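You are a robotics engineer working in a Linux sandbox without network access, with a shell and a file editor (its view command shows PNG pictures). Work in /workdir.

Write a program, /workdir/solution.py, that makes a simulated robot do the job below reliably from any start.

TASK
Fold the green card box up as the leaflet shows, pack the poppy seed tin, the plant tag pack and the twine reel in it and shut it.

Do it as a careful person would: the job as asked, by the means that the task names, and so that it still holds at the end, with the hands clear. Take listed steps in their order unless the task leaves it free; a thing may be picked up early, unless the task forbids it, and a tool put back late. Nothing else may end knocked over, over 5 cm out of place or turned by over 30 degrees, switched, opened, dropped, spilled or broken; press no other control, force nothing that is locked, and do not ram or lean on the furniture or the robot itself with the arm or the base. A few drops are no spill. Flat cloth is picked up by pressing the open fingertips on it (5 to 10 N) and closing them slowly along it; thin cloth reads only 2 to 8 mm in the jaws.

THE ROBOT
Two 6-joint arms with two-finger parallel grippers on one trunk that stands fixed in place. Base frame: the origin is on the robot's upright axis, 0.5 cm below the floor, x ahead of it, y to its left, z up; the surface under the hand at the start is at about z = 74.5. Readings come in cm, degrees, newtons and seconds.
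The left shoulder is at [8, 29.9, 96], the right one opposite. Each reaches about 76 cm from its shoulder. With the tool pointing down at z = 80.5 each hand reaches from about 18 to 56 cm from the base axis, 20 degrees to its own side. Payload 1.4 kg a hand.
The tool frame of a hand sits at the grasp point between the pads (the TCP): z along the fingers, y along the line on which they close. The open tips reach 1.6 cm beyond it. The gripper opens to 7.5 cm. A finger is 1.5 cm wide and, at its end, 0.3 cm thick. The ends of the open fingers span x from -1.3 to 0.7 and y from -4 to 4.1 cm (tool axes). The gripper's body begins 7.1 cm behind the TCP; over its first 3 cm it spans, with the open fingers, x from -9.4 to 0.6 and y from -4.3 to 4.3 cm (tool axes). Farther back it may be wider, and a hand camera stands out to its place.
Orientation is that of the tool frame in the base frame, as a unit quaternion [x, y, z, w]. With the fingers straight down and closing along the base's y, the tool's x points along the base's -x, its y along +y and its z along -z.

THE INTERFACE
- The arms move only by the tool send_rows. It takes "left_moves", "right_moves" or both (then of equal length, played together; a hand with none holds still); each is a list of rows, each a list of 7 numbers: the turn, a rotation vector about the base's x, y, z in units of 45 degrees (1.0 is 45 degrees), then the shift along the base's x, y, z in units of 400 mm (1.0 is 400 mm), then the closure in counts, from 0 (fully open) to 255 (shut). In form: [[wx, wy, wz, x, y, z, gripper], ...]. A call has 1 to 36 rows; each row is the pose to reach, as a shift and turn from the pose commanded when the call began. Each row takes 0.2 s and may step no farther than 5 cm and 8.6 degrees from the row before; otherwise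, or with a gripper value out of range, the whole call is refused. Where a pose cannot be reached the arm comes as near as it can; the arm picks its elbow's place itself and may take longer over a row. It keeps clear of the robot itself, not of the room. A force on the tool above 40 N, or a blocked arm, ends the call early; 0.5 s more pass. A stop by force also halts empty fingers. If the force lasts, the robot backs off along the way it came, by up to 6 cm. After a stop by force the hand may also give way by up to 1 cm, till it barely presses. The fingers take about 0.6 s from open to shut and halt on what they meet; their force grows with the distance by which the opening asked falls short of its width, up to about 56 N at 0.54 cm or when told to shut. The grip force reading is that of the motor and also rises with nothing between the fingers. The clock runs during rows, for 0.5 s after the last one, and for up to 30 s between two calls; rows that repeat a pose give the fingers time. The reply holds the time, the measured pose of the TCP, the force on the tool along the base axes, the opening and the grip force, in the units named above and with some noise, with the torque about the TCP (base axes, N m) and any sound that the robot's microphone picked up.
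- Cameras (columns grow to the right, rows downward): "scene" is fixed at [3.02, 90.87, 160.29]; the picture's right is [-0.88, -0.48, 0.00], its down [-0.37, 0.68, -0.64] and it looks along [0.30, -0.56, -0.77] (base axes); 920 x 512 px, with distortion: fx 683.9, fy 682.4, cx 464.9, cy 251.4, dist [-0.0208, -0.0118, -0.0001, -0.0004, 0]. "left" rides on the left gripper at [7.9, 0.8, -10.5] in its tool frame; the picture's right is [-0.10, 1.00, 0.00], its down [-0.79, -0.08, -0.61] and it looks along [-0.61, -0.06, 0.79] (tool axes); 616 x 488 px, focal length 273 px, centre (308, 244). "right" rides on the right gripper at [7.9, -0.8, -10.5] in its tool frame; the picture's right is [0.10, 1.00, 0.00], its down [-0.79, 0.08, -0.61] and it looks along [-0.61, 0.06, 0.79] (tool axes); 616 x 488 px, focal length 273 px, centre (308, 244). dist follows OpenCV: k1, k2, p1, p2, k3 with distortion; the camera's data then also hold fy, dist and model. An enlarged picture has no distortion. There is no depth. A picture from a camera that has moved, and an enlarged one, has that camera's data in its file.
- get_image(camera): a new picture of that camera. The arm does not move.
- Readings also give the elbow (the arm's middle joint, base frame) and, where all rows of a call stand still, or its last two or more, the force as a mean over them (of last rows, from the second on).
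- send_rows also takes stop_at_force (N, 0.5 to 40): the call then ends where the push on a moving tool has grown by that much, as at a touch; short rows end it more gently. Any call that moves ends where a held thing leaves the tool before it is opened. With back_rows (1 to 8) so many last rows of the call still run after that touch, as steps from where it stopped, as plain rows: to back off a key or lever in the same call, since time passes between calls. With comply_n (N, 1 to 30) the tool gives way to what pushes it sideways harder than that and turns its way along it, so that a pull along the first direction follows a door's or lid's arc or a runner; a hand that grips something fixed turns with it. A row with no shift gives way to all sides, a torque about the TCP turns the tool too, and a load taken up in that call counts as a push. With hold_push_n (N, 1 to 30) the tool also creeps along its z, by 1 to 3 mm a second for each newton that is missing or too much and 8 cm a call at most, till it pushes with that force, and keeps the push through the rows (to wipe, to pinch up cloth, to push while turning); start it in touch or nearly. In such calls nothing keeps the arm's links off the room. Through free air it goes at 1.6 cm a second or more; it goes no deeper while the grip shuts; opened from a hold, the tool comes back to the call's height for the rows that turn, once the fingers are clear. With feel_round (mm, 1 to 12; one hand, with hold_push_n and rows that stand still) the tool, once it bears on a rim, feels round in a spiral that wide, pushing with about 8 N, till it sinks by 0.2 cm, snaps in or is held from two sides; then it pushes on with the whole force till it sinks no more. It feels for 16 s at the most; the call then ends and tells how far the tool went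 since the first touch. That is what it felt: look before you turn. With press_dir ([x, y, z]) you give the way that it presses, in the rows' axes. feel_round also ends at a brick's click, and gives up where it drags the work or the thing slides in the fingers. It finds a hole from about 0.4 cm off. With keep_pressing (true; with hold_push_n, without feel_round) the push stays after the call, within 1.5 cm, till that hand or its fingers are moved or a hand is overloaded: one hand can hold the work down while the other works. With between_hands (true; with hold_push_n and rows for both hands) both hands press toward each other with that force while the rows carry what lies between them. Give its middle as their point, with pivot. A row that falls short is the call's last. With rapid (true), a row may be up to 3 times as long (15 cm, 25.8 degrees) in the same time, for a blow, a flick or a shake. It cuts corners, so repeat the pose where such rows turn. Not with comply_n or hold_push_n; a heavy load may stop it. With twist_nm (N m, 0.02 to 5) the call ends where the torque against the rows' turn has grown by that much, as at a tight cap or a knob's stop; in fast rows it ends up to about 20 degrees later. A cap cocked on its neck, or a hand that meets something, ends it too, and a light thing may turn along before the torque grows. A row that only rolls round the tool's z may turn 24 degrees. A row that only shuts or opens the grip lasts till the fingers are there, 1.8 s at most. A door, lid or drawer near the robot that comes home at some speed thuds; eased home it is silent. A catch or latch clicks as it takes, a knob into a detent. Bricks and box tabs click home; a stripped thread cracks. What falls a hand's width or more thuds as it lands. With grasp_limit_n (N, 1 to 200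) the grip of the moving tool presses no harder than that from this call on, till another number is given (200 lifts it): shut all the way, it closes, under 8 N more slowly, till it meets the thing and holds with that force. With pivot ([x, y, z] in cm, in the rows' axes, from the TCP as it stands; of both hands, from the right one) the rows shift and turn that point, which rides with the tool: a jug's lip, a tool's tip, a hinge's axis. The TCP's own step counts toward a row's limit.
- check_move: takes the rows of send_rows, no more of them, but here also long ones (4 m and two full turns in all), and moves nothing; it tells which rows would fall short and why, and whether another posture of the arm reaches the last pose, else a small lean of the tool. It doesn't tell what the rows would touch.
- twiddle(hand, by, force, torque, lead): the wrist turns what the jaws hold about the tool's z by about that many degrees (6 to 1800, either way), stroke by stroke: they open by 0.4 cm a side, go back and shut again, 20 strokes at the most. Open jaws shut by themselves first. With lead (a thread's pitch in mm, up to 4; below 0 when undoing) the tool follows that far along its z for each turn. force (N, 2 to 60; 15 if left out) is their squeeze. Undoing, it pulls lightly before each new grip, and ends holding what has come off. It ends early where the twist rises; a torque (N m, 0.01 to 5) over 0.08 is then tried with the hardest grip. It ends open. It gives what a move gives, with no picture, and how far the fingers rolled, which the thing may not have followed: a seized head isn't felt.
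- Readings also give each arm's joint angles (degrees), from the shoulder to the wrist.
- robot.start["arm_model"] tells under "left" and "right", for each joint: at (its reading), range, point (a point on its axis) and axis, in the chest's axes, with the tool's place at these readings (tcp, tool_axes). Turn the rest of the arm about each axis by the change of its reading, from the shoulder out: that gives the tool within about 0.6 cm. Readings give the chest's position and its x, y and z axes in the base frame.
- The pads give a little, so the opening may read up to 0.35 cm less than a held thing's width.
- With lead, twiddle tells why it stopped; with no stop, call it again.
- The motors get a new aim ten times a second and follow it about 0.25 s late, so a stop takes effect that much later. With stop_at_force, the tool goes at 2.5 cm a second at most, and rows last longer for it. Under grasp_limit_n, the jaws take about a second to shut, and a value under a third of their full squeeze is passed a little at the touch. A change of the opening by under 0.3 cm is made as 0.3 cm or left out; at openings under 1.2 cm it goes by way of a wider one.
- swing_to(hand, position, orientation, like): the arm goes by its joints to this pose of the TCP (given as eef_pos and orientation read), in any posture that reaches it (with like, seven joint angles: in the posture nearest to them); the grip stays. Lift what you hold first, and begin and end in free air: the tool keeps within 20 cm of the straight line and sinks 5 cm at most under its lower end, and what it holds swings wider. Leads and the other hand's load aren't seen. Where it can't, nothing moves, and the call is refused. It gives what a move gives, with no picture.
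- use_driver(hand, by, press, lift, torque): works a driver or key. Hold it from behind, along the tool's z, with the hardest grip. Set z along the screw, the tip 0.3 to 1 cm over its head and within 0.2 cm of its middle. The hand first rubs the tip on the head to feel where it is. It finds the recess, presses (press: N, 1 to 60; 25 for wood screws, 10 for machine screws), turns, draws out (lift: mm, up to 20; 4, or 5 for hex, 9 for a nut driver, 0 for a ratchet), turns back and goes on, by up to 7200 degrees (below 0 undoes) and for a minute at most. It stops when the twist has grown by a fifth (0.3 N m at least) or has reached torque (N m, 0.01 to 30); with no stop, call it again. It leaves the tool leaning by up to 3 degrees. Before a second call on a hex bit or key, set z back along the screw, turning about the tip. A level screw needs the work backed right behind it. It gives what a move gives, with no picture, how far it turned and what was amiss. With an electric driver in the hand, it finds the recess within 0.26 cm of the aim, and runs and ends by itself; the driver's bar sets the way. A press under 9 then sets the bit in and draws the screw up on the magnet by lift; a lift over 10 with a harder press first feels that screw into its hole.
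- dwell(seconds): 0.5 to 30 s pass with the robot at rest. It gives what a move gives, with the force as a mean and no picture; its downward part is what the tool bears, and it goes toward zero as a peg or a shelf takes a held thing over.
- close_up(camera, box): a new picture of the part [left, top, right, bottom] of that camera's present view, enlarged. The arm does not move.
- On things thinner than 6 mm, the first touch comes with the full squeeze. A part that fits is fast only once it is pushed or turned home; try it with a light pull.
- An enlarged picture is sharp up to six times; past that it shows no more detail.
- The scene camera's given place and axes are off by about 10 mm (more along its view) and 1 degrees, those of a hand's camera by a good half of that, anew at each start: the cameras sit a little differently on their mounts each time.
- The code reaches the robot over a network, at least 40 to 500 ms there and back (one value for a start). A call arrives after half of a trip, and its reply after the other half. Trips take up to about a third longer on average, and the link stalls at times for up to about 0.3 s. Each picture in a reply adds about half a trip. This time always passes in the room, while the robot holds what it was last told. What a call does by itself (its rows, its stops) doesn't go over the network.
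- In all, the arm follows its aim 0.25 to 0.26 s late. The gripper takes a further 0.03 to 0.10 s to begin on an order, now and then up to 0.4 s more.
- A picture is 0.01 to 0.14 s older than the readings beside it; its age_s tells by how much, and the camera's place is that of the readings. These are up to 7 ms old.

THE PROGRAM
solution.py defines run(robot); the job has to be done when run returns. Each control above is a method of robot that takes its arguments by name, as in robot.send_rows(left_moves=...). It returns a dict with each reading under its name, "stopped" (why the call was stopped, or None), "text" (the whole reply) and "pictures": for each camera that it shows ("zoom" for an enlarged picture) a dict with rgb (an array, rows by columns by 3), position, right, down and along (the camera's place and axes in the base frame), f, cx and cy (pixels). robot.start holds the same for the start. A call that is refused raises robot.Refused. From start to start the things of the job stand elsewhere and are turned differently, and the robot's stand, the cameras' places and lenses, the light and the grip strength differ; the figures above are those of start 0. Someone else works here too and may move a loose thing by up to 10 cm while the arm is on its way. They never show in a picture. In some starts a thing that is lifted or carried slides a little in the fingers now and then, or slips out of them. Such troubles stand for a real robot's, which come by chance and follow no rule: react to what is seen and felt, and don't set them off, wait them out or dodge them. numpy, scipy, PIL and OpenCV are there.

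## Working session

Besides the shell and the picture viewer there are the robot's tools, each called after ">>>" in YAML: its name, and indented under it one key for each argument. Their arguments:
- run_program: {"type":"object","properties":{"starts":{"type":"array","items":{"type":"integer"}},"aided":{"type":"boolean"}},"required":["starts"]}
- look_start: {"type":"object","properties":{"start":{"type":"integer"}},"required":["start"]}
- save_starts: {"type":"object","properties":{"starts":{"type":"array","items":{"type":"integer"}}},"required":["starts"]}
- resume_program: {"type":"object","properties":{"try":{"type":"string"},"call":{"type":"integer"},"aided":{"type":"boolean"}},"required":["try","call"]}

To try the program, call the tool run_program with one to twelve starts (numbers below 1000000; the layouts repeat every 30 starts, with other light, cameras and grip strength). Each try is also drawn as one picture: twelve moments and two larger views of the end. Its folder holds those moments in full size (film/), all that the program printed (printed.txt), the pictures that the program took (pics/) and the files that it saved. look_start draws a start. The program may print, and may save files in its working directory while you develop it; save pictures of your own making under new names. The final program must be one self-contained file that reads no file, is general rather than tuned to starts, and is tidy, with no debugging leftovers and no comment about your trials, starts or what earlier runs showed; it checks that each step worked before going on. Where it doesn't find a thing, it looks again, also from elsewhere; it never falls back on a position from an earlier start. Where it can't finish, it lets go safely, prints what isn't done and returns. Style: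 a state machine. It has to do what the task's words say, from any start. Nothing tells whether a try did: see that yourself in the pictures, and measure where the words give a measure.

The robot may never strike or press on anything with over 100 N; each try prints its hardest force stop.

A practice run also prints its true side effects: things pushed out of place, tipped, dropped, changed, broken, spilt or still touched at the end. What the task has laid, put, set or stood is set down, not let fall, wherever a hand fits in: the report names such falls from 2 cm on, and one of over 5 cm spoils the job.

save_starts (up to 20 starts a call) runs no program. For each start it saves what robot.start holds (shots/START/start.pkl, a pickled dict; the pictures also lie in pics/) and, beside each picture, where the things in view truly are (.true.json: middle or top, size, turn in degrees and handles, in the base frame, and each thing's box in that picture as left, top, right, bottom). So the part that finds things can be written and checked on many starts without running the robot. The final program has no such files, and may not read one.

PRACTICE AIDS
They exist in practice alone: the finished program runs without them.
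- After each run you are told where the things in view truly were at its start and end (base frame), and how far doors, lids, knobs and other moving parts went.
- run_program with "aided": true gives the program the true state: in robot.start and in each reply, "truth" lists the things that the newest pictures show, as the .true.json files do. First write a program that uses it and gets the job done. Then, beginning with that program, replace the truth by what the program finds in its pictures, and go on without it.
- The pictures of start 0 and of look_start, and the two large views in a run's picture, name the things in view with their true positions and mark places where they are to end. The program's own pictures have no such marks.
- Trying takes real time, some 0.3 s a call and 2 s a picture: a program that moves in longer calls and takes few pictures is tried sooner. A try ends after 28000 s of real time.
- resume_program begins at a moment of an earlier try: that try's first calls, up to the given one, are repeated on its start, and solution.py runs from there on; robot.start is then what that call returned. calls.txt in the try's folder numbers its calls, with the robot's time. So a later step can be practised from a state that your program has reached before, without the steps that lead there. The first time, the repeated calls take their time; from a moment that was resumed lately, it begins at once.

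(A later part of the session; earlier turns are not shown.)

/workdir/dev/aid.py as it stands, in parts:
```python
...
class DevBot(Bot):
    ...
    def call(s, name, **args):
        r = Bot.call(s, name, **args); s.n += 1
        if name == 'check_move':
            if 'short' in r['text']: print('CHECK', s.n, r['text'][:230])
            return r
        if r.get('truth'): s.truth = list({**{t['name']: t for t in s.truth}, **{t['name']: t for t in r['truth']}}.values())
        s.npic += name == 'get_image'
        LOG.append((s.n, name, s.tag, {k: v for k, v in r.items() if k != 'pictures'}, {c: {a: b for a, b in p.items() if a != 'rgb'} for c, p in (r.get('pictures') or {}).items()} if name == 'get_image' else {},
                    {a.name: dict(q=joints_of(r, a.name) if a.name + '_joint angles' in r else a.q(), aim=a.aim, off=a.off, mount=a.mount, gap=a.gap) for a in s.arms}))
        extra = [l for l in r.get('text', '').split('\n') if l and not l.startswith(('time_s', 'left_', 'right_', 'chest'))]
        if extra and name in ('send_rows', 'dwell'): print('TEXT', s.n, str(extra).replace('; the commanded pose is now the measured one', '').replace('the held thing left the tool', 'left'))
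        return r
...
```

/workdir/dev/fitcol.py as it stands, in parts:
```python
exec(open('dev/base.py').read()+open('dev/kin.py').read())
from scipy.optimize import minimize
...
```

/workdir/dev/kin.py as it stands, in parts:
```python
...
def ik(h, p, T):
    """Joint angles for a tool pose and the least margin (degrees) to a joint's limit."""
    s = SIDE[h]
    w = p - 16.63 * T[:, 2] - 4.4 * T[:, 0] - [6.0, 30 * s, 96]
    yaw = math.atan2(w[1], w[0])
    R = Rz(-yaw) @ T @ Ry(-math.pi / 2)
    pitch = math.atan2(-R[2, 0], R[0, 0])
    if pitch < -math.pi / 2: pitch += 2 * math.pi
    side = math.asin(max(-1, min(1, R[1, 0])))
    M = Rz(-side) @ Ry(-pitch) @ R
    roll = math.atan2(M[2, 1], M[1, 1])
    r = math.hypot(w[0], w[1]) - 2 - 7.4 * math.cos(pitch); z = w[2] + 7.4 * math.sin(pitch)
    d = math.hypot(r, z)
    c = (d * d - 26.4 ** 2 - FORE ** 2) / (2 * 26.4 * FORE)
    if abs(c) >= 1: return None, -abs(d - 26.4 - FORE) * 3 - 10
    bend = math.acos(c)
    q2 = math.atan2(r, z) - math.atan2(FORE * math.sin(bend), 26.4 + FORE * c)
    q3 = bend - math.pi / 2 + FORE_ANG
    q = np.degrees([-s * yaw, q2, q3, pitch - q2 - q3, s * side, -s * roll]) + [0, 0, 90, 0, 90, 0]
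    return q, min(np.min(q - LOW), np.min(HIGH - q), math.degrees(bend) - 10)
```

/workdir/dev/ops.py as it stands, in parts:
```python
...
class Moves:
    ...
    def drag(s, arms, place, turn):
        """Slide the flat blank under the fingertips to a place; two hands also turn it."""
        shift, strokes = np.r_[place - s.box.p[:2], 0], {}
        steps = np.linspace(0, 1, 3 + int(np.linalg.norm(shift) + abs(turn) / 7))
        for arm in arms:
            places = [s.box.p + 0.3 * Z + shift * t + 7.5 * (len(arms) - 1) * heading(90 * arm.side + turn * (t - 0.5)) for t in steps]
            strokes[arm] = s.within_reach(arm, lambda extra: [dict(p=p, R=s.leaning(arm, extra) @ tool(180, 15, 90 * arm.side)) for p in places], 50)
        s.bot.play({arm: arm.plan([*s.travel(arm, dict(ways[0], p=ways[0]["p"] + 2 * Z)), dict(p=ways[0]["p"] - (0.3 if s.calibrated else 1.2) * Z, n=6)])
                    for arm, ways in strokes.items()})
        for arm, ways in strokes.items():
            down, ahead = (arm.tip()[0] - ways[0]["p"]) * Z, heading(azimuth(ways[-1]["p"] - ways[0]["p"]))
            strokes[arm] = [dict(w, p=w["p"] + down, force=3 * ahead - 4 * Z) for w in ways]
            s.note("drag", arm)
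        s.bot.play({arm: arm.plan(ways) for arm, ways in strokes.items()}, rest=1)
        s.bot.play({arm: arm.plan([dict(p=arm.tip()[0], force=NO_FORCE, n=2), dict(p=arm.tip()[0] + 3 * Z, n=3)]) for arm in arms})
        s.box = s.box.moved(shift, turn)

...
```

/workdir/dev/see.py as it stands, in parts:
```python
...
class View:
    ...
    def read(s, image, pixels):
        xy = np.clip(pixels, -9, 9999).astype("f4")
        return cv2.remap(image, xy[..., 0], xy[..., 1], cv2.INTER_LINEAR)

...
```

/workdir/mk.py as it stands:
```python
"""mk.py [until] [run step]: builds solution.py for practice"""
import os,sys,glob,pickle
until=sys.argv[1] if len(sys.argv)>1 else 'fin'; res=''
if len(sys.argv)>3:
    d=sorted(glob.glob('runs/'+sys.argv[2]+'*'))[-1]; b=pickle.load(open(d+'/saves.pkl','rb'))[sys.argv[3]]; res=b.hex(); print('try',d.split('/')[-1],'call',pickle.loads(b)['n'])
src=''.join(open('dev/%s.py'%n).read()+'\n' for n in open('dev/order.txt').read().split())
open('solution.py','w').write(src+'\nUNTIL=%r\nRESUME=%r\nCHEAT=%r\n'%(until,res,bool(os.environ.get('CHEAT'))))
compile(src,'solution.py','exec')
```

>>> run_program:
  starts: [5,7,25]
  aided: true

```text
start 5: the program ran to its end; ended at 296 s after 184 calls; force stops 0; side effects: none; picture: runs/066_start5/film.png
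truly, at the start (base frame, cm): green card box middle [47.1, 33.2, 74.5], turned 25.0 degrees; poppy seed tin middle [42.0, -1.9, 75.6], turned -87.0 degrees; green card box inside top [47.1, 33.4, 74.6], turned 25.0 degrees; plant tag pack middle [49.9, -1.5, 75.7], turned -83.0 degrees; twine reel middle [57.9, -1.1, 75.7], turned -87.0 degrees; moisture meter middle [34.6, -55.1, 91.3], turned 93.0 degrees; green card box left side middle [36.2, 28.1, 74.5], turned to 0.0 degrees (shut 90.0, open 0.0); green card box left front ear middle [40.2, 19.8, 74.5], turned to -0.0 degrees (shut 90.0, open 0.0); green card box left back ear middle [32.5, 36.3, 74.5], turned to 0.0 degrees (shut 90.0, open 0.0); green card box left lid wing middle [29.7, 44.7, 74.5], turned to 0.0 degrees (shut 90.0, open 0.0); green card box front wall middle [50.9, 25.1, 74.5], turned to -0.0 degrees (shut 90.0, open 0.0); green card box back wall middle [43.3, 41.4, 74.5], turned to -0.0 degrees (shut 90.0, open 0.0); green card box wall top middle [52.1, 22.6, 74.5], turned to -0.0 degrees (shut 90.0, open 0.0); green card box inner wall middle [53.2, 20.2, 74.5], turned to -0.0 degrees (shut 90.0, open 0.0); green card box lid middle [39.7, 49.1, 74.5], turned to -0.0 degrees (shut 90.0, open 0.0); green card box right side middle [58.0, 38.3, 74.5], turned to 0.0 degrees (shut 90.0, open 0.0)
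truly, at the end (base frame, cm): green card box middle [41.3, 21.6, 74.5], turned -84.0 degrees; poppy seed tin middle [42.0, -1.9, 75.6], turned -87.0 degrees; green card box inside top [41.5, 21.6, 74.6], turned -84.0 degrees; plant tag pack middle [49.9, -1.5, 75.7], turned -83.0 degrees; twine reel middle [57.9, -1.1, 75.7], turned -87.0 degrees; green card box right front ear middle [33.4, 8.7, 74.5], turned to 0.0 degrees (shut 90.0, open 0.0); goods tray middle [49.9, -1.5, 74.9], turned -87.0 degrees; green card box right side middle [42.6, 9.6, 74.5], turned to 0.0 degrees (shut 90.0, open 0.0); green card box left front ear middle [30.9, 32.5, 74.5], turned to 0.0 degrees (shut 90.0, open 0.0); green card box right back ear middle [51.5, 10.6, 74.5], turned to 0.0 degrees (shut 90.0, open 0.0); green card box left side middle [40.1, 33.5, 74.5], turned to 0.0 degrees (shut 90.0, open 0.0); green card box front wall middle [32.4, 20.6, 74.5], turned to 0.0 degrees (shut 90.0, open 0.0); green card box wall top middle [29.7, 20.3, 74.5], turned to 0.1 degrees (shut 90.0, open 0.0); green card box inner wall middle [27.1, 20.0, 74.5], turned to 0.0 degrees (shut 90.0, open 0.0); green card box left back ear middle [49.0, 34.5, 74.5], turned to 0.1 degrees (shut 90.0, open 0.0); green card box back wall middle [50.3, 22.5, 74.5], turned to -0.0 degrees (shut 90.0, open 0.0)
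truly, parts that move: green card box left side turns from 90 (shut) to 0 (open) degrees: 0 at the start, 0 to 0 on the way, 0 at the end; green card box left front ear turns from 90 (shut) to 0 (open) degrees: -0 at the start, -0 to -0 on the way, 0 at the end; green card box left back ear turns from 90 (shut) to 0 (open) degrees: 0 at the start, 0 to 0.1 on the way, 0.1 at the end; green card box left lid wing turns from 90 (shut) to 0 (open) degrees: 0 at the start, 0 to 0 on the way, 0 at the end; green card box front wall turns from 90 (shut) to 0 (open) degrees: -0 at the start, -0 to -0 on the way, 0 at the end; green card box back wall turns from 90 (shut) to 0 (open) degrees: -0 at the start, -0 to -0 on the way, -0 at the end; green card box wall top turns from 90 (shut) to 0 (open) degrees: -0 at the start, -0 to 0.1 on the way, 0.1 at the end; green card box inner wall turns from 90 (shut) to 0 (open) degrees: -0 at the start, -0 to -0 on the way, 0 at the end
FAIL place_blank Trouble('tries')

start 7: the program ran to its end; ended at 92 s after 76 calls; force stops 0; side effects: none; picture: runs/066_start7/film.png
truly, at the start (base frame, cm): green card box middle [50.1, 26.8, 74.4], turned -94.0 degrees; poppy seed tin middle [41.1, -3.1, 75.6], turned -86.0 degrees; green card box inside top [50.3, 26.8, 74.5], turned -94.0 degrees; plant tag pack middle [49.0, -2.5, 75.5], turned -82.0 degrees; twine reel middle [56.9, -1.9, 75.7], turned -86.0 degrees; moisture meter middle [34.9, -56.4, 91.3], turned 94.0 degrees; green card box inner wall middle [35.8, 27.7, 74.4], turned to 0.0 degrees (shut 90.0, open 0.0); green card box wall top middle [38.4, 27.6, 74.4], turned to -0.0 degrees (shut 90.0, open 0.0); green card box front wall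 middle [41.1, 27.4, 74.4], turned to -0.0 degrees (shut 90.0, open 0.0); green card box right front ear middle [40.0, 15.4, 74.4], turned to -0.0 degrees (shut 90.0, open 0.0); copper watering jug middle [14.2, -64.3, 96.5], turned -66.0 degrees; green card box left front ear middle [41.7, 39.4, 74.4], turned to -0.0 degrees (shut 90.0, open 0.0); green card box right side middle [49.3, 14.8, 74.4], turned to 0.0 degrees (shut 90.0, open 0.0); green card box left side middle [50.9, 38.8, 74.4], turned to 0.0 degrees (shut 90.0, open 0.0); green card box back wall middle [59.1, 26.2, 74.4], turned to -0.0 degrees (shut 90.0, open 0.0); green card box right back ear middle [58.2, 14.2, 74.4], turned to 0.0 degrees (shut 90.0, open 0.0)
truly, at the end (base frame, cm): green card box middle [41.9, 21.2, 74.4], turned -89.0 degrees; poppy seed tin middle [41.1, -3.1, 75.6], turned -86.0 degrees; green card box inside top [42.0, 21.2, 74.5], turned -89.0 degrees; plant tag pack middle [49.0, -2.5, 75.5], turned -82.0 degrees; twine reel middle [56.9, -1.9, 75.7], turned -86.0 degrees; goods tray middle [49.0, -2.5, 74.8], turned -86.0 degrees; green card box right side middle [42.0, 9.1, 74.4], turned to 0.0 degrees (shut 90.0, open 0.0); green card box right front ear middle [32.8, 9.1, 74.4], turned to 0.0 degrees (shut 90.0, open 0.0); green card box right back ear middle [51.0, 9.3, 74.4], turned to 0.0 degrees (shut 90.0, open 0.0); green card box left front ear middle [32.5, 33.1, 74.4], turned to 0.0 degrees (shut 90.0, open 0.0); green card box left side middle [41.7, 33.2, 74.4], turned to 0.0 degrees (shut 90.0, open 0.0); green card box front wall middle [32.8, 21.1, 74.4], turned to 0.0 degrees (shut 90.0, open 0.0); green card box wall top middle [30.2, 21.0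, 74.4], turned to -0.0 degrees (shut 90.0, open 0.0); green card box inner wall middle [27.5, 21.0, 74.4], turned to -0.0 degrees (shut 90.0, open 0.0); green card box left back ear middle [50.7, 33.2, 74.4], turned to 0.0 degrees (shut 90.0, open 0.0); green card box right lid wing middle [59.8, 10.4, 74.4], turned to 0.0 degrees (shut 90.0, open 0.0)
truly, parts that move: green card box inner wall turns from 90 (shut) to 0 (open) degrees: 0 at the start, 0 to 0 on the way, -0 at the end; green card box wall top turns from 90 (shut) to 0 (open) degrees: -0 at the start, -0 to -0 on the way, -0 at the end; green card box front wall turns from 90 (shut) to 0 (open) degrees: -0 at the start, -0 to -0 on the way, 0 at the end; green card box right front ear turns from 90 (shut) to 0 (open) degrees: -0 at the start, -0 to -0 on the way, 0 at the end; green card box left front ear turns from 90 (shut) to 0 (open) degrees: -0 at the start, -0 to -0 on the way, 0 at the end; green card box right side turns from 90 (shut) to 0 (open) degrees: 0 at the start, 0 to 0 on the way, 0 at the end; green card box left side turns from 90 (shut) to 0 (open) degrees: 0 at the start, 0 to 0 on the way, 0 at the end; green card box back wall turns from 90 (shut) to 0 (open) degrees: -0 at the start, -0 to -0 on the way, 0 at the end

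start 25: the program ran to its end; ended at 20 s after 16 calls; force stops 0; side effects: swap box is still touched; picture: runs/066_start25/film.png
truly, at the start (base frame, cm): green card box middle [32.9, 21.2, 75.0], turned -85.0 degrees; poppy seed tin middle [25.6, -5.5, 76.1], turned -85.0 degrees; green card box inside top [33.1, 21.3, 75.1], turned -85.0 degrees; plant tag pack middle [33.6, -4.8, 76.1], turned -81.0 degrees; twine reel middle [41.6, -4.1, 76.3], turned -85.0 degrees; goods tray middle [33.6, -4.8, 75.5], turned -85.0 degrees; green card box right front ear middle [24.7, 8.5, 75.0], turned to -0.0 degrees (shut 90.0, open 0.0); green card box left side middle [31.9, 33.2, 75.0], turned to 0.0 degrees (shut 90.0, open 0.0); green card box back wall middle [41.9, 22.0, 75.0], turned to -0.0 degrees (shut 90.0, open 0.0); green card box right side middle [33.9, 9.3, 75.0], turned to 0.0 degrees (shut 90.0, open 0.0); green card box left back ear middle [40.8, 34.0, 75.0], turned to 0.0 degrees (shut 90.0, open 0.0); green card box front wall middle [23.9, 20.5, 75.0], turned to -0.0 degrees (shut 90.0, open 0.0); green card box left front ear middle [22.7, 32.4, 75.0], turned to -0.0 degrees (shut 90.0, open 0.0); green card box wall top middle [21.2, 20.2, 75.0], turned to -0.0 degrees (shut 90.0, open 0.0); green card box inner wall middle [18.6, 20.0, 75.0], turned to 0.0 degrees (shut 90.0, open 0.0); green card box lid middle [50.4, 22.8, 75.0], turned to -0.0 degrees (shut 90.0, open 0.0)
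truly, at the end (base frame, cm): green card box middle [40.0, 18.9, 75.0], turned -87.0 degrees; poppy seed tin middle [25.6, -5.5, 76.1], turned -85.0 degrees; green card box inside top [40.2, 19.0, 75.1], turned -87.0 degrees; plant tag pack middle [33.6, -4.8, 76.1], turned -81.0 degrees; twine reel middle [41.6, -4.1, 76.3], turned -85.0 degrees; green card box right side middle [40.7, 6.9, 75.0], turned to 0.0 degrees (shut 90.0, open 0.0); green card box left back ear middle [48.3, 31.5, 75.0], turned to 0.0 degrees (shut 90.0, open 0.0); green card box left side middle [39.3, 30.9, 75.0], turned to 0.0 degrees (shut 90.0, open 0.0); green card box right back ear middle [49.7, 7.5, 75.0], turned to 0.0 degrees (shut 90.0, open 0.0); green card box back wall middle [49.0, 19.5, 75.0], turned to 0.0 degrees (shut 90.0, open 0.0); green card box right front ear middle [31.5, 6.4, 75.0], turned to 0.0 degrees (shut 90.0, open 0.0); green card box left lid wing middle [57.1, 30.9, 75.0], turned to 0.0 degrees (shut 90.0, open 0.0); green card box front wall middle [31.0, 18.4, 75.0], turned to 0.0 degrees (shut 90.0, open 0.0); green card box lid middle [57.5, 20.0, 75.0], turned to -0.0 degrees (shut 90.0, open 0.0); green card box left front ear middle [30.1, 30.4, 75.0], turned to 0.0 degrees (shut 90.0, open 0.0); green card box wall top middle [28.3, 18.2, 75.0], turned to 0.0 degrees (shut 90.0, open 0.0)
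truly, parts that move: green card box right front ear turns from 90 (shut) to 0 (open) degrees: -0 at the start, -0 to -0 on the way, 0 at the end; green card box left side turns from 90 (shut) to 0 (open) degrees: 0 at the start, 0 to 0 on the way, 0 at the end; green card box back wall turns from 90 (shut) to 0 (open) degrees: -0 at the start, -0 to -0 on the way, 0 at the end; green card box right side turns from 90 (shut) to 0 (open) degrees: 0 at the start, 0 to 0 on the way, 0 at the end; green card box left back ear turns from 90 (shut) to 0 (open) degrees: 0 at the start, 0 to 0 on the way, 0 at the end; green card box front wall turns from 90 (shut) to 0 (open) degrees: -0 at the start, -0 to -0 on the way, 0 at the end; green card box left front ear turns from 90 (shut) to 0 (open) degrees: -0 at the start, -0 to -0 on the way, 0 at the end; green card box wall top turns from 90 (shut) to 0 (open) degrees: -0 at the start, -0 to -0 on the way, 0 at the end
FAIL place_blank Trouble('the right hand cannot reach [43. 10. 75.]')
```

```bash
cd /workdir && for s in 5 7 25; do grep -v "^==" runs/066_start$s/notes.txt | grep -v sight | cut -c1-250; grep sight runs/066_start$s/notes.txt | awk '{printf "%d/%d ", $3,$4}'; echo; done
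```

```text
TEXT 5 ["left joints allow a turn about the tool's z of: [30.0, -220.0]"]
TEXT 7 ["right joints allow a turn about the tool's z of: [120.0, -120.0]"]
9 LOOK 0 568/600 [47.2 33.5 74.4] 117 err [ 0.05  0.27 -0.1 ] 1.6 
TEXT 11 ["right joints allow a turn about the tool's z of: [150.0, -80.0]"]
TEXT 14 ["right joints allow a turn about the tool's z of: [120.0, -120.0]"]
TEXT 16 ["left joints allow a turn about the tool's z of: [110.0, -130.0]"]
16 drag l [-0.  -0.1  0.1] e [-0.  -0.1  1. ] F [-1  1  5] g 0.0 box (47.1, 33.2, 115.0, 0)
TEXT 18 ["left joints allow a turn about the tool's z of: [120.0, -120.0]"]
TEXT 20 ["left joints allow a turn about the tool's z of: [120.0, -120.0]"]
TEXT 22 ["right joints allow a turn about the tool's z of: [120.0, -120.0]"]
TEXT 24 ["left joints allow a turn about the tool's z of: [40.0, -210.0]"]
26 LOOK 1 533/584 [40.1 26.4 74.4] 111 err [-0.1   0.34 -0.05] 1.8 
TEXT 28 ["left joints allow a turn about the tool's z of: [110.0, -130.0]", "right joints allow a turn about the tool's z of: [60.0, -170.0]"]
28 drag l [ 7.5 -0.   0. ] e [0.  0.1 0.9] F [-2  2  9] g 0.0 box (40.2, 26.0, 109.0, 0)
28 drag r [-7.2 -0.   0.8] e [ 0.3 -0.1  1.7] F [-2 -3  5] g 0.0
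TEXT 30 ["left joints allow a turn about the tool's z of: [110.0, -130.0]", "right joints allow a turn about the tool's z of: [60.0, -170.0]"]
TEXT 32 ["left joints allow a turn about the tool's z of: [110.0, -130.0]", "right joints allow a turn about the tool's z of: [60.0, -170.0]"]
TEXT 34 ["right joints allow a turn about the tool's z of: [120.0, -120.0]"]
TEXT 36 ["left joints allow a turn about the tool's z of: [40.0, -210.0]"]
38 LOOK 2 563/597 [39.4 24.1 74.4] 96 err [ 0.22  0.33 -0.09] 1.5 
TEXT 40 ["left joints allow a turn about the tool's z of: [110.0, -130.0]", "right joints allow a turn about the tool's z of: [70.0, -170.0]"]
40 drag l [7.3 1.8 0. ] e [ 0.  -0.   0.9] F [-1  1  9] g 0.0 box (39.2, 23.8, 95.0, 0)
40 drag r [-7.1 -1.8  0.7] e [0.2 0.  1.6] F [-1 -2  5] g 0.0
TEXT 42 ["left joints allow a turn about the tool's z of: [110.0, -130.0]", "right joints allow a turn about the tool's z of: [60.0, -170.0]"]
TEXT 44 ["left joints allow a turn about the tool's z of: [110.0, -130.0]", "right joints allow a turn about the tool's z of: [60.0, -170.0]"]
TEXT 46 ["right joints allow a turn about the tool's z of: [120.0, -120.0]"]
TEXT 48 ["left joints allow a turn about the tool's z of: [40.0, -210.0]"]
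50 LOOK 3 569/598 [39.1 24.  74.4] 88 err [ 0.25  0.29 -0.05] 1.6 
TEXT 52 ["left joints allow a turn about the tool's z of: [110.0, -130.0]", "right joints allow a turn about the tool's z of: [70.0, -170.0]"]
52 drag l [ 7.   2.9 -0. ] e [0.1 0.  0.9] F [-1  2 10] g 0.0 box (38.8, 23.7, 86.0, 0)
52 drag r [-6.8 -2.9  0.7] e [ 0.1 -0.   1.6] F [-2 -2  6] g 0.0
TEXT 54 ["left joints allow a turn about the tool's z of: [110.0, -130.0]", "right joints allow a turn about the tool's z of: [60.0, -170.0]"]
TEXT 56 ["left joints allow a turn about the tool's z of: [110.0, -130.0]", "right joints allow a turn about the tool's z of: [60.0, -170.0]"]
TEXT 58 ["right joints allow a turn about the tool's z of: [120.0, -120.0]"]
TEXT 60 ["left joints allow a turn about the tool's z of: [40.0, -210.0]"]
62 LOOK 4 579/602 [38.8 23.9 74.5] 79 err [ 0.23  0.27 -0.  ] 1.3 
TEXT 64 ["left joints allow a turn about the tool's z of: [110.0, -130.0]", "right joints allow a turn about the tool's z of: [70.0, -170.0]"]
64 drag l [ 6.4  3.9 -0. ] e [-0.  -0.   0.9] F [0 1 8] g 0.0 box (38.6, 23.6, 78.0, 0)
64 drag r [-6.2 -3.8  0.7] e [0.2 0.1 1.6] F [-1 -3  5] g 0.0
TEXT 66 ["left joints allow a turn about the tool's z of: [110.0, -130.0]", "right joints allow a turn about the tool's z of: [60.0, -170.0]"]
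TEXT 68 ["left joints allow a turn about the tool's z of: [110.0, -130.0]", "right joints allow a turn about the tool's z of: [60.0, -170.0]"]
TEXT 70 ["right joints allow a turn about the tool's z of: [120.0, -120.0]"]
TEXT 72 ["left joints allow a turn about the tool's z of: [40.0, -210.0]"]
74 LOOK 5 590/612 [38.5 23.9 74.5] 68 err [0.21 0.25 0.02] 1.1 
TEXT 76 ["left joints allow a turn about the tool's z of: [110.0, -130.0]", "right joints allow a turn about the tool's z of: [70.0, -170.0]"]
76 drag l [ 5.6  5.1 -0.1] e [0.  0.1 0.8] F [-2  1  9] g 0.0 box (38.3, 23.7, 67.0, 0)
76 drag r [-5.5 -5.   0.6] e [0.1 0.  1.5] F [ 0 -2  5] g 0.0
TEXT 78 ["left joints allow a turn about the tool's z of: [110.0, -130.0]", "right joints allow a turn about the tool's z of: [60.0, -170.0]"]
TEXT 80 ["left joints allow a turn about the tool's z of: [110.0, -130.0]", "right joints allow a turn about the tool's z of: [60.0, -170.0]"]
TEXT 82 ["right joints allow a turn about the tool's z of: [120.0, -120.0]"]
TEXT 84 ["left joints allow a turn about the tool's z of: [40.0, -210.0]"]
86 LOOK 6 597/625 [38.2 23.8 74.5] 56 err [0.15 0.12 0.02] 1.4 
TEXT 88 ["left joints allow a turn about the tool's z of: [110.0, -130.0]", "right joints allow a turn about the tool's z of: [70.0, -20.0]"]
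88 drag l [ 4.4  6.1 -0.1] e [0.  0.  0.8] F [-1  2 10] g 0.0 box (38.0, 23.7, 54.0, 0)
88 drag r [-4.3 -5.9  0.6] e [0.1 0.2 1.5] F [ 0 -1  6] g 0.0
TEXT 90 ["left joints allow a turn about the tool's z of: [110.0, -130.0]", "right joints allow a turn about the tool's z of: [60.0, -170.0]"]
TEXT 92 ["left joints allow a turn about the tool's z of: [110.0, -130.0]", "right joints allow a turn about the tool's z of: [60.0, -170.0]"]
TEXT 94 ["right joints allow a turn about the tool's z of: [120.0, -120.0]"]
TEXT 96 ["left joints allow a turn about the tool's z of: [40.0, -210.0]"]
98 LOOK 7 617/654 [38.4 24.1 74.6] 40 err [0.07 0.14 0.08] 1.4 
TEXT 100 ["left joints allow a turn about the tool's z of: [110.0, -130.0]", "right joints allow a turn about the tool's z of: [70.0, -170.0]"]
100 drag l [ 2.7  7.  -0.1] e [0.1 0.  0.8] F [0 1 8] g 0.0 box (38.4, 24.0, 39.0, 0)
100 drag r [-2.6 -6.9  0.6] e [0.1 0.2 1.5] F [-1 -1  4] g 0.0
TEXT 102 ["left joints allow a turn about the tool's z of: [110.0, -130.0]", "right joints allow a turn about the tool's z of: [60.0, -170.0]"]
TEXT 104 ["left joints allow a turn about the tool's z of: [110.0, -130.0]", "right joints allow a turn about the tool's z of: [60.0, -170.0]"]
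TEXT 106 ["right joints allow a turn about the tool's z of: [120.0, -120.0]"]
TEXT 108 ["left joints allow a turn about the tool's z of: [40.0, -210.0]"]
110 LOOK 8 648/688 [38.4 24.  74.6] 26 err [0.01 0.12 0.13] 1.7 
TEXT 112 ["left joints allow a turn about the tool's z of: [110.0, -130.0]", "right joints allow a turn about the tool's z of: [60.0, -170.0]"]
112 drag l [ 1.7  7.4 -0.2] e [0.  0.  0.7] F [0 2 7] g 0.0 box (38.4, 23.9, 24.0, 0)
112 drag r [-1.6 -7.2  0.5] e [0.1 0.1 1.4] F [ 0 -1  4] g 0.0
TEXT 114 ["left joints allow a turn about the tool's z of: [110.0, -120.0]", "right joints allow a turn about the tool's z of: [70.0, -170.0]"]
TEXT 116 ["left joints allow a turn about the tool's z of: [110.0, -120.0]", "right joints allow a turn about the tool's z of: [70.0, -170.0]"]
TEXT 118 ["right joints allow a turn about the tool's z of: [130.0, -110.0]"]
TEXT 120 ["left joints allow a turn about the tool's z of: [50.0, -200.0]"]
122 LOOK 9 646/670 [41.1 21.6 74.6] 15 err [ 0.08 -0.05  0.09] 1.3 
TEXT 124 ["left joints allow a turn about the tool's z of: [110.0, -130.0]", "right joints allow a turn about the tool's z of: [70.0, -170.0]"]
124 drag l [ 1.   7.5 -0.1] e [-0.   0.   0.8] F [-1  1  7] g 0.0 box (41.0, 21.7, 14.0, 0)
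124 drag r [-0.9 -7.3  0.5] e [0.  0.2 1.4] F [ 2 -1  5] g 0.0
TEXT 126 ["left joints allow a turn about the tool's z of: [110.0, -120.0]", "right joints allow a turn about the tool's z of: [70.0, -170.0]"]
TEXT 128 ["left joints allow a turn about the tool's z of: [110.0, -130.0]", "right joints allow a turn about the tool's z of: [70.0, -170.0]"]
TEXT 130 ["right joints allow a turn about the tool's z of: [130.0, -110.0]"]
TEXT 132 ["left joints allow a turn about the tool's z of: [50.0, -200.0]"]
134 LOOK 10 642/667 [41.3 21.6 74.6] 11 err [ 0.07 -0.04  0.11] 1.4 
TEXT 136 ["left joints allow a turn about the tool's z of: [110.0, -130.0]", "right joints allow a turn about the tool's z of: [70.0, -170.0]"]
136 drag l [ 0.8  7.4 -0.1] e [ 0.  -0.   0.8] F [-2  2  5] g 0.0 box (41.2, 21.6, 10.0, 0)
136 drag r [-0.7 -7.3  0.5] e [0.1 0.1 1.4] F [-2 -3  4] g 0.0
TEXT 138 ["left joints allow a turn about the tool's z of: [110.0, -120.0]", "right joints allow a turn about the tool's z of: [70.0, -170.0]"]
TEXT 140 ["left joints allow a turn about the tool's z of: [110.0, -130.0]", "right joints allow a turn about the tool's z of: [70.0, -170.0]"]
TEXT 142 ["right joints allow a turn about the tool's z of: [130.0, -110.0]"]
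TEXT 144 ["left joints allow a turn about the tool's z of: [50.0, -200.0]"]
146 LOOK 11 638/661 [41.4 21.5 74.6] 8 err [ 0.08 -0.09  0.11] 1.5 
TEXT 149 ["left joints allow a turn about the tool's z of: [110.0, -130.0]"]
TEXT 152 ["left joints allow a turn about the tool's z of: [90.0, -150.0]"]
TEXT 155 ["left joints allow a turn about the tool's z of: [180.0, -60.0]"]
TEXT 158 ["left joints allow a turn about the tool's z of: [120.0, -120.0]"]
TEXT 161 ["left joints allow a turn about the tool's z of: [30.0, -210.0]"]
TEXT 164 ["right joints allow a turn about the tool's z of: [120.0, -120.0]"]
TEXT 167 ["right joints allow a turn about the tool's z of: [80.0, -160.0]"]
TEXT 170 ["right joints allow a turn about the tool's z of: [120.0, -120.0]"]
TEXT 173 ["right joints allow a turn about the tool's z of: [30.0, -30.0]"]
TEXT 176 ["right joints allow a turn about the tool's z of: [80.0, -160.0]"]
TEXT 179 ["right joints allow a turn about the tool's z of: [130.0, -110.0]"]
CAL 0.73 [ 0.23 -0.01 -0.02] -0.0 [array([-0.9, -0.5,  0.1, -0.3, -2.2, -1.4,  0.2,  0.1, -0.4,  0.3,  0.4, -0.8]), array([-1.5,  0.4,  0.4,  1.8, -2.1,  3.9,  0.3, -0.5,  0.2,  0.1,  0.2,  0.4])]
TEXT 182 ["left joints allow a turn about the tool's z of: [50.0, -190.0]"]
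184 LOOK 12 658/689 [41.3 21.4 74.5] 6 err [-0.28 -0.23  0.  ] -0.2 
FAIL place_blank Trouble('tries')
297/306 192/236 233/282 197/232 187/235 342/355 321/342 208/240 252/299 199/226 185/232 339/355 
TEXT 5 ["left joints allow a turn about the tool's z of: [40.0, -200.0]"]
TEXT 7 ["right joints allow a turn about the tool's z of: [130.0, -110.0]"]
9 LOOK 0 639/663 [50.  26.  74.7] -6 err [-0.03 -0.72  0.37] -1.8 
TEXT 11 ["right joints allow a turn about the tool's z of: [160.0, -70.0]"]
TEXT 14 ["right joints allow a turn about the tool's z of: [130.0, -110.0]"]
TEXT 16 ["left joints allow a turn about the tool's z of: [120.0, -120.0]"]
16 drag l [ 0.1 -0.  -0.3] e [ 0.1 -0.   0.6] F [0 0 3] g 0.0 box (50.1, 26.8, -4.0, 0)
TEXT 18 ["left joints allow a turn about the tool's z of: [130.0, -110.0]"]
TEXT 20 ["left joints allow a turn about the tool's z of: [130.0, -110.0]"]
TEXT 22 ["right joints allow a turn about the tool's z of: [130.0, -110.0]"]
TEXT 24 ["left joints allow a turn about the tool's z of: [50.0, -190.0]"]
26 LOOK 1 627/649 [43.8 21.6 74.8] -2 err [-0.1  -0.76  0.4 ] -1.9 
TEXT 29 ["left joints allow a turn about the tool's z of: [100.0, -140.0]"]
TEXT 32 ["left joints allow a turn about the tool's z of: [70.0, -170.0]"]
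TEXT 35 ["left joints allow a turn about the tool's z of: [170.0, -70.0]"]
TEXT 38 ["left joints allow a turn about the tool's z of: [110.0, -130.0]"]
TEXT 41 ["left joints allow a turn about the tool's z of: [30.0, -210.0]"]
TEXT 44 ["right joints allow a turn about the tool's z of: [120.0, -120.0]"]
TEXT 47 ["right joints allow a turn about the tool's z of: [70.0, -170.0]"]
TEXT 50 ["right joints allow a turn about the tool's z of: [110.0, -130.0]"]
TEXT 53 ["right joints allow a turn about the tool's z of: [20.0, -10.0]"]
TEXT 56 ["right joints allow a turn about the tool's z of: [70.0, -160.0]"]
TEXT 59 ["right joints allow a turn about the tool's z of: [130.0, -110.0]"]
CAL 0.57 [ 0.56 -0.5  -0.08] -0.4 [array([-0.1, -0.4,  0. , -1.2, -1.3,  0.7, -0.1, -0.4,  0. , -0.2, -0.6,  0.6]), array([-0.1,  0.3,  0.1,  0.2,  1.1, -3.7,  0.6, -0.3, -0.2, -0.9,  0.5,  1.2])]
TEXT 62 ["left joints allow a turn about the tool's z of: [50.0, -190.0]"]
64 LOOK 2 640/666 [44.3 21.6 74.3] -1 err [-0.16 -0.21  0.  ] 0.0 
TEXT 66 ["left joints allow a turn about the tool's z of: [110.0, -130.0]", "right joints allow a turn about the tool's z of: [70.0, -170.0]"]
66 drag l [0.1 7.6 0.5] e [0.1 0.1 0.5] F [0 0 3] g 0.0 box (43.9, 22.4, 0.0, 0)
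66 drag r [ 0.1 -7.4  0.5] e [0.1 0.1 0.5] F [1 0 2] g 0.0
TEXT 68 ["left joints allow a turn about the tool's z of: [120.0, -120.0]", "right joints allow a turn about the tool's z of: [70.0, -170.0]"]
TEXT 70 ["left joints allow a turn about the tool's z of: [110.0, -120.0]", "right joints allow a turn about the tool's z of: [70.0, -170.0]"]
TEXT 72 ["right joints allow a turn about the tool's z of: [130.0, -110.0]"]
TEXT 74 ["left joints allow a turn about the tool's z of: [50.0, -200.0]"]
76 LOOK 3 642/664 [42.3 20.5 74.3] 0 err [-0.1  -0.19  0.  ] 0.1 
289/293 189/233 225/272 195/222 187/230 344/355 320/330 193/233 246/295 197/219 189/236 337/355 
TEXT 5 ["left joints allow a turn about the tool's z of: [50.0, -210.0]"]
TEXT 7 ["right joints allow a turn about the tool's z of: [120.0, -120.0]"]
9 LOOK 0 633/665 [33.5 21.6 74.6] 8 err [ 0.56  0.36 -0.4 ] 3.2 
TEXT 11 ["right joints allow a turn about the tool's z of: [150.0, -90.0]"]
TEXT 14 ["left joints allow a turn about the tool's z of: [110.0, -130.0]", "right joints allow a turn about the tool's z of: [60.0, -170.0]"]
14 drag l [0.4 7.6 0.4] e [-0.1  0.1  1.3] F [-1  3 17] g 0.0 box (32.9, 21.2, 5.0, 0)
14 drag r [-0.6 -7.4  0.1] e [-0.   0.1  1. ] F [ 0 -3  5] g 0.0
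TEXT 16 ["left joints allow a turn about the tool's z of: [120.0, -120.0]", "right joints allow a turn about the tool's z of: [70.0, -10.0]"]
FAIL place_blank Trouble('the right hand cannot reach [43. 10. 75.]')
```

```bash
cd /workdir && python3 - <<'EOF'
def sub(f,*pairs):
    t=open(f).read()
    for a,b in zip(pairs[::2],pairs[1::2]):
        assert a in t,(f,a)
        t=t.replace(a,b)
    open(f,'w').write(t)
open('dev/sub.py','w').write('''def sub(f,*pairs):
    f='/workdir/dev/%s.py'%f; t=open(f).read()
    for a,b in zip(pairs[::2],pairs[1::2]):
        assert a in t,(f,a)
        t=t.replace(a,b)
    open(f,'w').write(t)
def between(f,a,b,new):
    f='/workdir/dev/%s.py'%f; t=open(f).read(); i=t.index(a); j=t.index(b,i) if b else len(t)
    open(f,'w').write(t[:i]+new+t[j:])
''')
sub('dev/aid.py',"if l and not l.startswith(","if l and 'joints allow' not in l and not l.startswith(")
sub('dev/kin.py',"math.degrees(bend) - 10)","0.3 * (math.degrees(bend) - 8))")
sub('dev/ops.py',"force=3 * ahead - 4 * Z","force=4 * ahead - 9 * Z")
EOF
CHEAT=1 python3 mk.py; python3 dev/dry.py 42.5 21.5 0 | cut -c1-300 | head -8
```

```text
place ikl 13.3 ikr 6.8 -far -4.8 r.body/table -2.2 r.finger/side- 0.1 r.finger/fear- 0.1 r.finger/front 0.3 r.body/goods -4.6 r.cam/table -0.0 r.cam/goods -2.4 r.finger/goods -6.7 r.arm/goods 0.6 r.arm/table 3.0
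right_side ikl 14.4 -far 4.9 ikr 8.7 r.finger/side- 0.1 r.finger/goods -0.3 r.body/goods 1.6
left_side ikl 8.6 -far -8.4 ikr 5.7 r.body/side- 0.4 r.body/bear- 1.3 r.g/plate 2.7 l.finger/side+ 0.0
left_front_ear ikl 14.4 r.body/side- 0.4 r.body/bear- 1.3 -far 5.2 l.finger/fear+ 0.2
right_front_ear ikr 5.7 r.body/side- 0.4 r.body/bear- 1.3 ikl 14.4 -far -7.8 r.finger/fear- 0.2
front_crease ikl 11.7 -far -7.6 ikr 12.6 l.finger/side+ 0.0
front_wall ikl 14.4 -far 1.6 ikr 13.3 r.arm/plate 3.2 r.g/plate 3.2 r.finger/inner 0.1 l.finger/side+ 0.0 l.finger/bear+ 0.0 r.finger/fear- 0.0 r.finger/front 0.1 r.finger/top 0.2
front_tabs ikr 8.0 l.finger/side+ 0.5 l.finger/bear+ 0.4 ghost/ghost 0.9 Larm/Rarm 2.5 ghost/real 1.4 Lcam/Rfinger 1.4 Lcam/Rbody 1.6 r.finger/front 0.5 r.finger/top 0.1 r.finger/inner 0.1 r.g/plate 3.1 ikl 14.4 -far 4.9
```

>>> run_program:
  starts: [3,25,28]
  aided: true

```text
start 3: the program ran to its end; ended at 258 s after 158 calls; force stops 0; side effects: none; picture: runs/067_start3/film.png
truly, at the start (base frame, cm): green card box middle [39.2, 28.5, 75.0], turned -19.0 degrees; poppy seed tin middle [31.1, -6.5, 76.2], turned -93.0 degrees; green card box inside top [39.3, 28.7, 75.2], turned -19.0 degrees; plant tag pack middle [39.9, -7.1, 76.1], turned -89.0 degrees; twine reel middle [48.8, -7.6, 76.2], turned -93.0 degrees; moisture meter middle [18.8, -58.6, 91.9], turned 87.0 degrees; green card box inner wall middle [34.5, 14.9, 75.0], turned to -0.0 degrees (shut 90.0, open 0.0); green card box wall top middle [35.4, 17.4, 75.0], turned to -0.0 degrees (shut 90.0, open 0.0); green card box left front ear middle [24.9, 23.7, 75.0], turned to -0.0 degrees (shut 90.0, open 0.0); green card box front wall middle [36.3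, 20.0, 75.0], turned to -0.0 degrees (shut 90.0, open 0.0); seedling tray middle [45.4, -64.5, 94.3], turned 87.0 degrees; green card box left side middle [27.9, 32.5, 75.0], turned to 0.0 degrees (shut 90.0, open 0.0); green card box right front ear middle [47.5, 15.8, 75.0], turned to -0.0 degrees (shut 90.0, open 0.0); green card box right side middle [50.6, 24.6, 75.0], turned to 0.0 degrees (shut 90.0, open 0.0); green card box left back ear middle [30.8, 40.9, 75.0], turned to 0.0 degrees (shut 90.0, open 0.0); green card box back wall middle [42.2, 37.0, 75.0], turned to -0.0 degrees (shut 90.0, open 0.0)
truly, at the end (base frame, cm): green card box middle [40.8, 16.8, 75.0], turned -79.0 degrees; poppy seed tin middle [31.1, -6.5, 76.2], turned -93.0 degrees; green card box inside top [41.0, 16.8, 75.2], turned -79.0 degrees; plant tag pack middle [39.9, -7.1, 76.1], turned -89.0 degrees; twine reel middle [48.8, -7.6, 76.2], turned -93.0 degrees; goods tray middle [39.9, -7.1, 75.5], turned -93.0 degrees; green card box right front ear middle [34.0, 3.3, 75.0], turned to 0.0 degrees (shut 90.0, open 0.0); green card box right side middle [43.1, 5.0, 75.0], turned to 0.0 degrees (shut 90.0, open 0.0); green card box left front ear middle [29.4, 26.8, 75.0], turned to 0.1 degrees (shut 90.0, open 0.0); green card box left side middle [38.5, 28.6, 75.0], turned to 0.1 degrees (shut 90.0, open 0.0); green card box right back ear middle [51.9, 6.8, 75.0], turned to 0.1 degrees (shut 90.0, open 0.0); green card box front wall middle [31.9, 15.1, 75.0], turned to 0.1 degrees (shut 90.0, open 0.0); green card box wall top middle [29.3, 14.6, 75.0], turned to -0.0 degrees (shut 90.0, open 0.0); green card box left back ear middle [47.3, 30.3, 75.0], turned to 0.1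 degrees (shut 90.0, open 0.0); green card box inner wall middle [26.7, 14.1, 75.0], turned to -0.0 degrees (shut 90.0, open 0.0); green card box back wall middle [49.7, 18.5, 75.0], turned to 0.0 degrees (shut 90.0, open 0.0)
truly, parts that move: green card box inner wall turns from 90 (shut) to 0 (open) degrees: -0 at the start, -0 to -0 on the way, -0 at the end; green card box wall top turns from 90 (shut) to 0 (open) degrees: -0 at the start, -0 to -0 on the way, -0 at the end; green card box left front ear turns from 90 (shut) to 0 (open) degrees: -0 at the start, -0 to 0.1 on the way, 0.1 at the end; green card box front wall turns from 90 (shut) to 0 (open) degrees: -0 at the start, -0 to 0.1 on the way, 0.1 at the end; green card box left side turns from 90 (shut) to 0 (open) degrees: 0 at the start, 0 to 0.1 on the way, 0.1 at the end; green card box right front ear turns from 90 (shut) to 0 (open) degrees: -0 at the start, -0 to -0 on the way, 0 at the end; green card box right side turns from 90 (shut) to 0 (open) degrees: 0 at the start, 0 to 0.1 on the way, 0 at the end; green card box left back ear turns from 90 (shut) to 0 (open) degrees: 0 at the start, 0 to 0.1 on the way, 0.1 at the end
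FAIL place_blank Trouble('tries')

start 25: the program ran to its end; ended at 258 s after 256 calls; force stops 0; side effects: swap box is still touched; picture: runs/067_start25/film.png
truly, at the start (base frame, cm): green card box middle [32.9, 21.2, 75.0], turned -85.0 degrees; poppy seed tin middle [25.6, -5.5, 76.1], turned -85.0 degrees; green card box inside top [33.1, 21.3, 75.1], turned -85.0 degrees; plant tag pack middle [33.6, -4.8, 76.1], turned -81.0 degrees; twine reel middle [41.6, -4.1, 76.3], turned -85.0 degrees; goods tray middle [33.6, -4.8, 75.5], turned -85.0 degrees; green card box right front ear middle [24.7, 8.5, 75.0], turned to -0.0 degrees (shut 90.0, open 0.0); green card box left side middle [31.9, 33.2, 75.0], turned to 0.0 degrees (shut 90.0, open 0.0); green card box back wall middle [41.9, 22.0, 75.0], turned to -0.0 degrees (shut 90.0, open 0.0); green card box right side middle [33.9, 9.3, 75.0], turned to 0.0 degrees (shut 90.0, open 0.0); green card box left back ear middle [40.8, 34.0, 75.0], turned to 0.0 degrees (shut 90.0, open 0.0); green card box front wall middle [23.9, 20.5, 75.0], turned to -0.0 degrees (shut 90.0, open 0.0); green card box left front ear middle [22.7, 32.4, 75.0], turned to -0.0 degrees (shut 90.0, open 0.0); green card box wall top middle [21.2, 20.2, 75.0], turned to -0.0 degrees (shut 90.0, open 0.0); green card box inner wall middle [18.6, 20.0, 75.0], turned to 0.0 degrees (shut 90.0, open 0.0); green card box lid middle [50.4, 22.8, 75.0], turned to -0.0 degrees (shut 90.0, open 0.0)
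truly, at the end (base frame, cm): green card box middle [41.9, 17.8, 75.0], turned -90.0 degrees; poppy seed tin middle [24.7, -2.3, 76.1], turned -92.0 degrees; green card box inside top [42.1, 17.8, 75.1], turned -90.0 degrees; plant tag pack middle [32.8, -2.4, 76.1], turned -87.0 degrees; twine reel middle [40.6, -2.2, 76.3], turned -92.0 degrees; green card box left side middle [42.0, 29.8, 75.0], turned to 0.1 degrees (shut 90.0, open 0.0); green card box back wall middle [51.0, 17.7, 75.0], turned to 0.0 degrees (shut 90.0, open 0.0); green card box left back ear middle [50.9, 29.7, 75.0], turned to 0.1 degrees (shut 90.0, open 0.0); green card box front wall middle [32.9, 17.8, 75.0], turned to 0.2 degrees (shut 90.0, open 0.0); green card box left front ear middle [32.7, 29.8, 75.0], turned to 0.0 degrees (shut 90.0, open 0.0); green card box wall top middle [30.2, 17.8, 75.0], turned to -0.0 degrees (shut 90.0, open 0.0); green card box right side middle [41.9, 5.8, 75.4], turned to 9.6 degrees (shut 90.0, open 0.0); green card box inner wall middle [27.6, 17.8, 75.0], turned to -0.0 degrees (shut 90.0, open 0.0); green card box lid middle [59.5, 17.7, 75.0], turned to -0.0 degrees (shut 90.0, open 0.0); green card box right back ear middle [50.9, 5.8, 75.4], turned to 0.1 degrees (shut 90.0, open 0.0); green card box left lid wing middle [59.8, 28.7, 75.0], turned to 0.0 degrees (shut 90.0, open 0.0)
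truly, parts that move: green card box right front ear turns from 90 (shut) to 0 (open) degrees: -0 at the start, -0 to -0 on the way, 0 at the end; green card box left side turns from 90 (shut) to 0 (open) degrees: 0 at the start, 0 to 0.1 on the way, 0.1 at the end; green card box back wall turns from 90 (shut) to 0 (open) degrees: -0 at the start, -0 to -0 on the way, 0 at the end; green card box right side turns from 90 (shut) to 0 (open) degrees: 0 at the start, 0 to 28 on the way, 9.6 at the end; green card box left back ear turns from 90 (shut) to 0 (open) degrees: 0 at the start, 0 to 0.1 on the way, 0.1 at the end; green card box front wall turns from 90 (shut) to 0 (open) degrees: -0 at the start, -0 to 0.3 on the way, 0.2 at the end; green card box left front ear turns from 90 (shut) to 0 (open) degrees: -0 at the start, -0 to -0 on the way, 0 at the end; green card box wall top turns from 90 (shut) to 0 (open) degrees: -0 at the start, -0 to -0 on the way, -0 at the end
FAIL right_side Trouble('tries')

start 28: the program ran to its end; ended at 5 s after 5 calls; force stops 0; side effects: none; picture: runs/067_start28/film.png
truly, at the start (base frame, cm): green card box middle [40.0, 6.4, 75.0], turned -91.0 degrees; poppy seed tin middle [28.1, -20.3, 76.2], turned -92.0 degrees; green card box inside top [40.1, 6.4, 75.1], turned -91.0 degrees; plant tag pack middle [36.7, -20.7, 76.1], turned -88.0 degrees; twine reel middle [45.2, -21.0, 76.2], turned -92.0 degrees; green card box inner wall middle [25.6, 6.6, 75.0], turned to 0.0 degrees (shut 90.0, open 0.0); green card box wall top middle [28.3, 6.6, 75.0], turned to -0.0 degrees (shut 90.0, open 0.0); green card box front wall middle [30.9, 6.6, 75.0], turned to -0.0 degrees (shut 90.0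, open 0.0); goods tray middle [36.7, -20.7, 75.4], turned -92.0 degrees; green card box left front ear middle [30.9, 18.6, 75.0], turned to -0.0 degrees (shut 90.0, open 0.0); green card box right front ear middle [30.6, -5.4, 75.0], turned to -0.0 degrees (shut 90.0, open 0.0); green card box left side middle [40.2, 18.4, 75.0], turned to 0.0 degrees (shut 90.0, open 0.0); green card box right side middle [39.8, -5.6, 75.0], turned to 0.0 degrees (shut 90.0, open 0.0); green card box back wall middle [49.0, 6.3, 75.0], turned to -0.0 degrees (shut 90.0, open 0.0); green card box left back ear middle [49.1, 18.3, 75.0], turned to 0.0 degrees (shut 90.0, open 0.0); green card box right back ear middle [48.8, -5.7, 75.0], turned to 0.0 degrees (shut 90.0, open 0.0)
truly, at the end (base frame, cm): green card box middle [40.0, 6.4, 75.0], turned -91.0 degrees; poppy seed tin middle [28.1, -20.3, 76.2], turned -92.0 degrees; green card box inside top [40.1, 6.4, 75.1], turned -91.0 degrees; plant tag pack middle [36.7, -20.7, 76.1], turned -88.0 degrees; twine reel middle [45.2, -21.0, 76.2], turned -92.0 degrees; green card box left front ear middle [30.9, 18.6, 75.0], turned to -0.0 degrees (shut 90.0, open 0.0); green card box wall top middle [28.3, 6.6, 75.0], turned to -0.0 degrees (shut 90.0, open 0.0); green card box inner wall middle [25.6, 6.6, 75.0], turned to 0.0 degrees (shut 90.0, open 0.0); green card box left side middle [40.2, 18.4, 75.0], turned to 0.0 degrees (shut 90.0, open 0.0); green card box front wall middle [30.9, 6.6, 75.0], turned to -0.0 degrees (shut 90.0, open 0.0); goods tray middle [36.7, -20.7, 75.4], turned -92.0 degrees; green card box left back ear middle [49.1, 18.3, 75.0], turned to 0.0 degrees (shut 90.0, open 0.0); green card box right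 front ear middle [30.6, -5.4, 75.0], turned to -0.0 degrees (shut 90.0, open 0.0); green card box right side middle [39.8, -5.6, 75.0], turned to 0.0 degrees (shut 90.0, open 0.0); green card box back wall middle [49.0, 6.3, 75.0], turned to -0.0 degrees (shut 90.0, open 0.0); green card box right back ear middle [48.8, -5.7, 75.0], turned to 0.0 degrees (shut 90.0, open 0.0)
truly, parts that move: green card box inner wall turns from 90 (shut) to 0 (open) degrees: 0 at the start, 0 to 0 on the way, 0 at the end; green card box wall top turns from 90 (shut) to 0 (open) degrees: -0 at the start, -0 to -0 on the way, -0 at the end; green card box front wall turns from 90 (shut) to 0 (open) degrees: -0 at the start, -0 to -0 on the way, -0 at the end; green card box left front ear turns from 90 (shut) to 0 (open) degrees: -0 at the start, -0 to -0 on the way, -0 at the end; green card box right front ear turns from 90 (shut) to 0 (open) degrees: -0 at the start, -0 to -0 on the way, -0 at the end; green card box left side turns from 90 (shut) to 0 (open) degrees: 0 at the start, 0 to 0 on the way, 0 at the end; green card box right side turns from 90 (shut) to 0 (open) degrees: 0 at the start, 0 to 0 on the way, 0 at the end; green card box back wall turns from 90 (shut) to 0 (open) degrees: -0 at the start, -0 to -0 on the way, -0 at the end
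FAIL find_blank Trouble('the right hand cannot reach [ 33. -26. 101.]')
```

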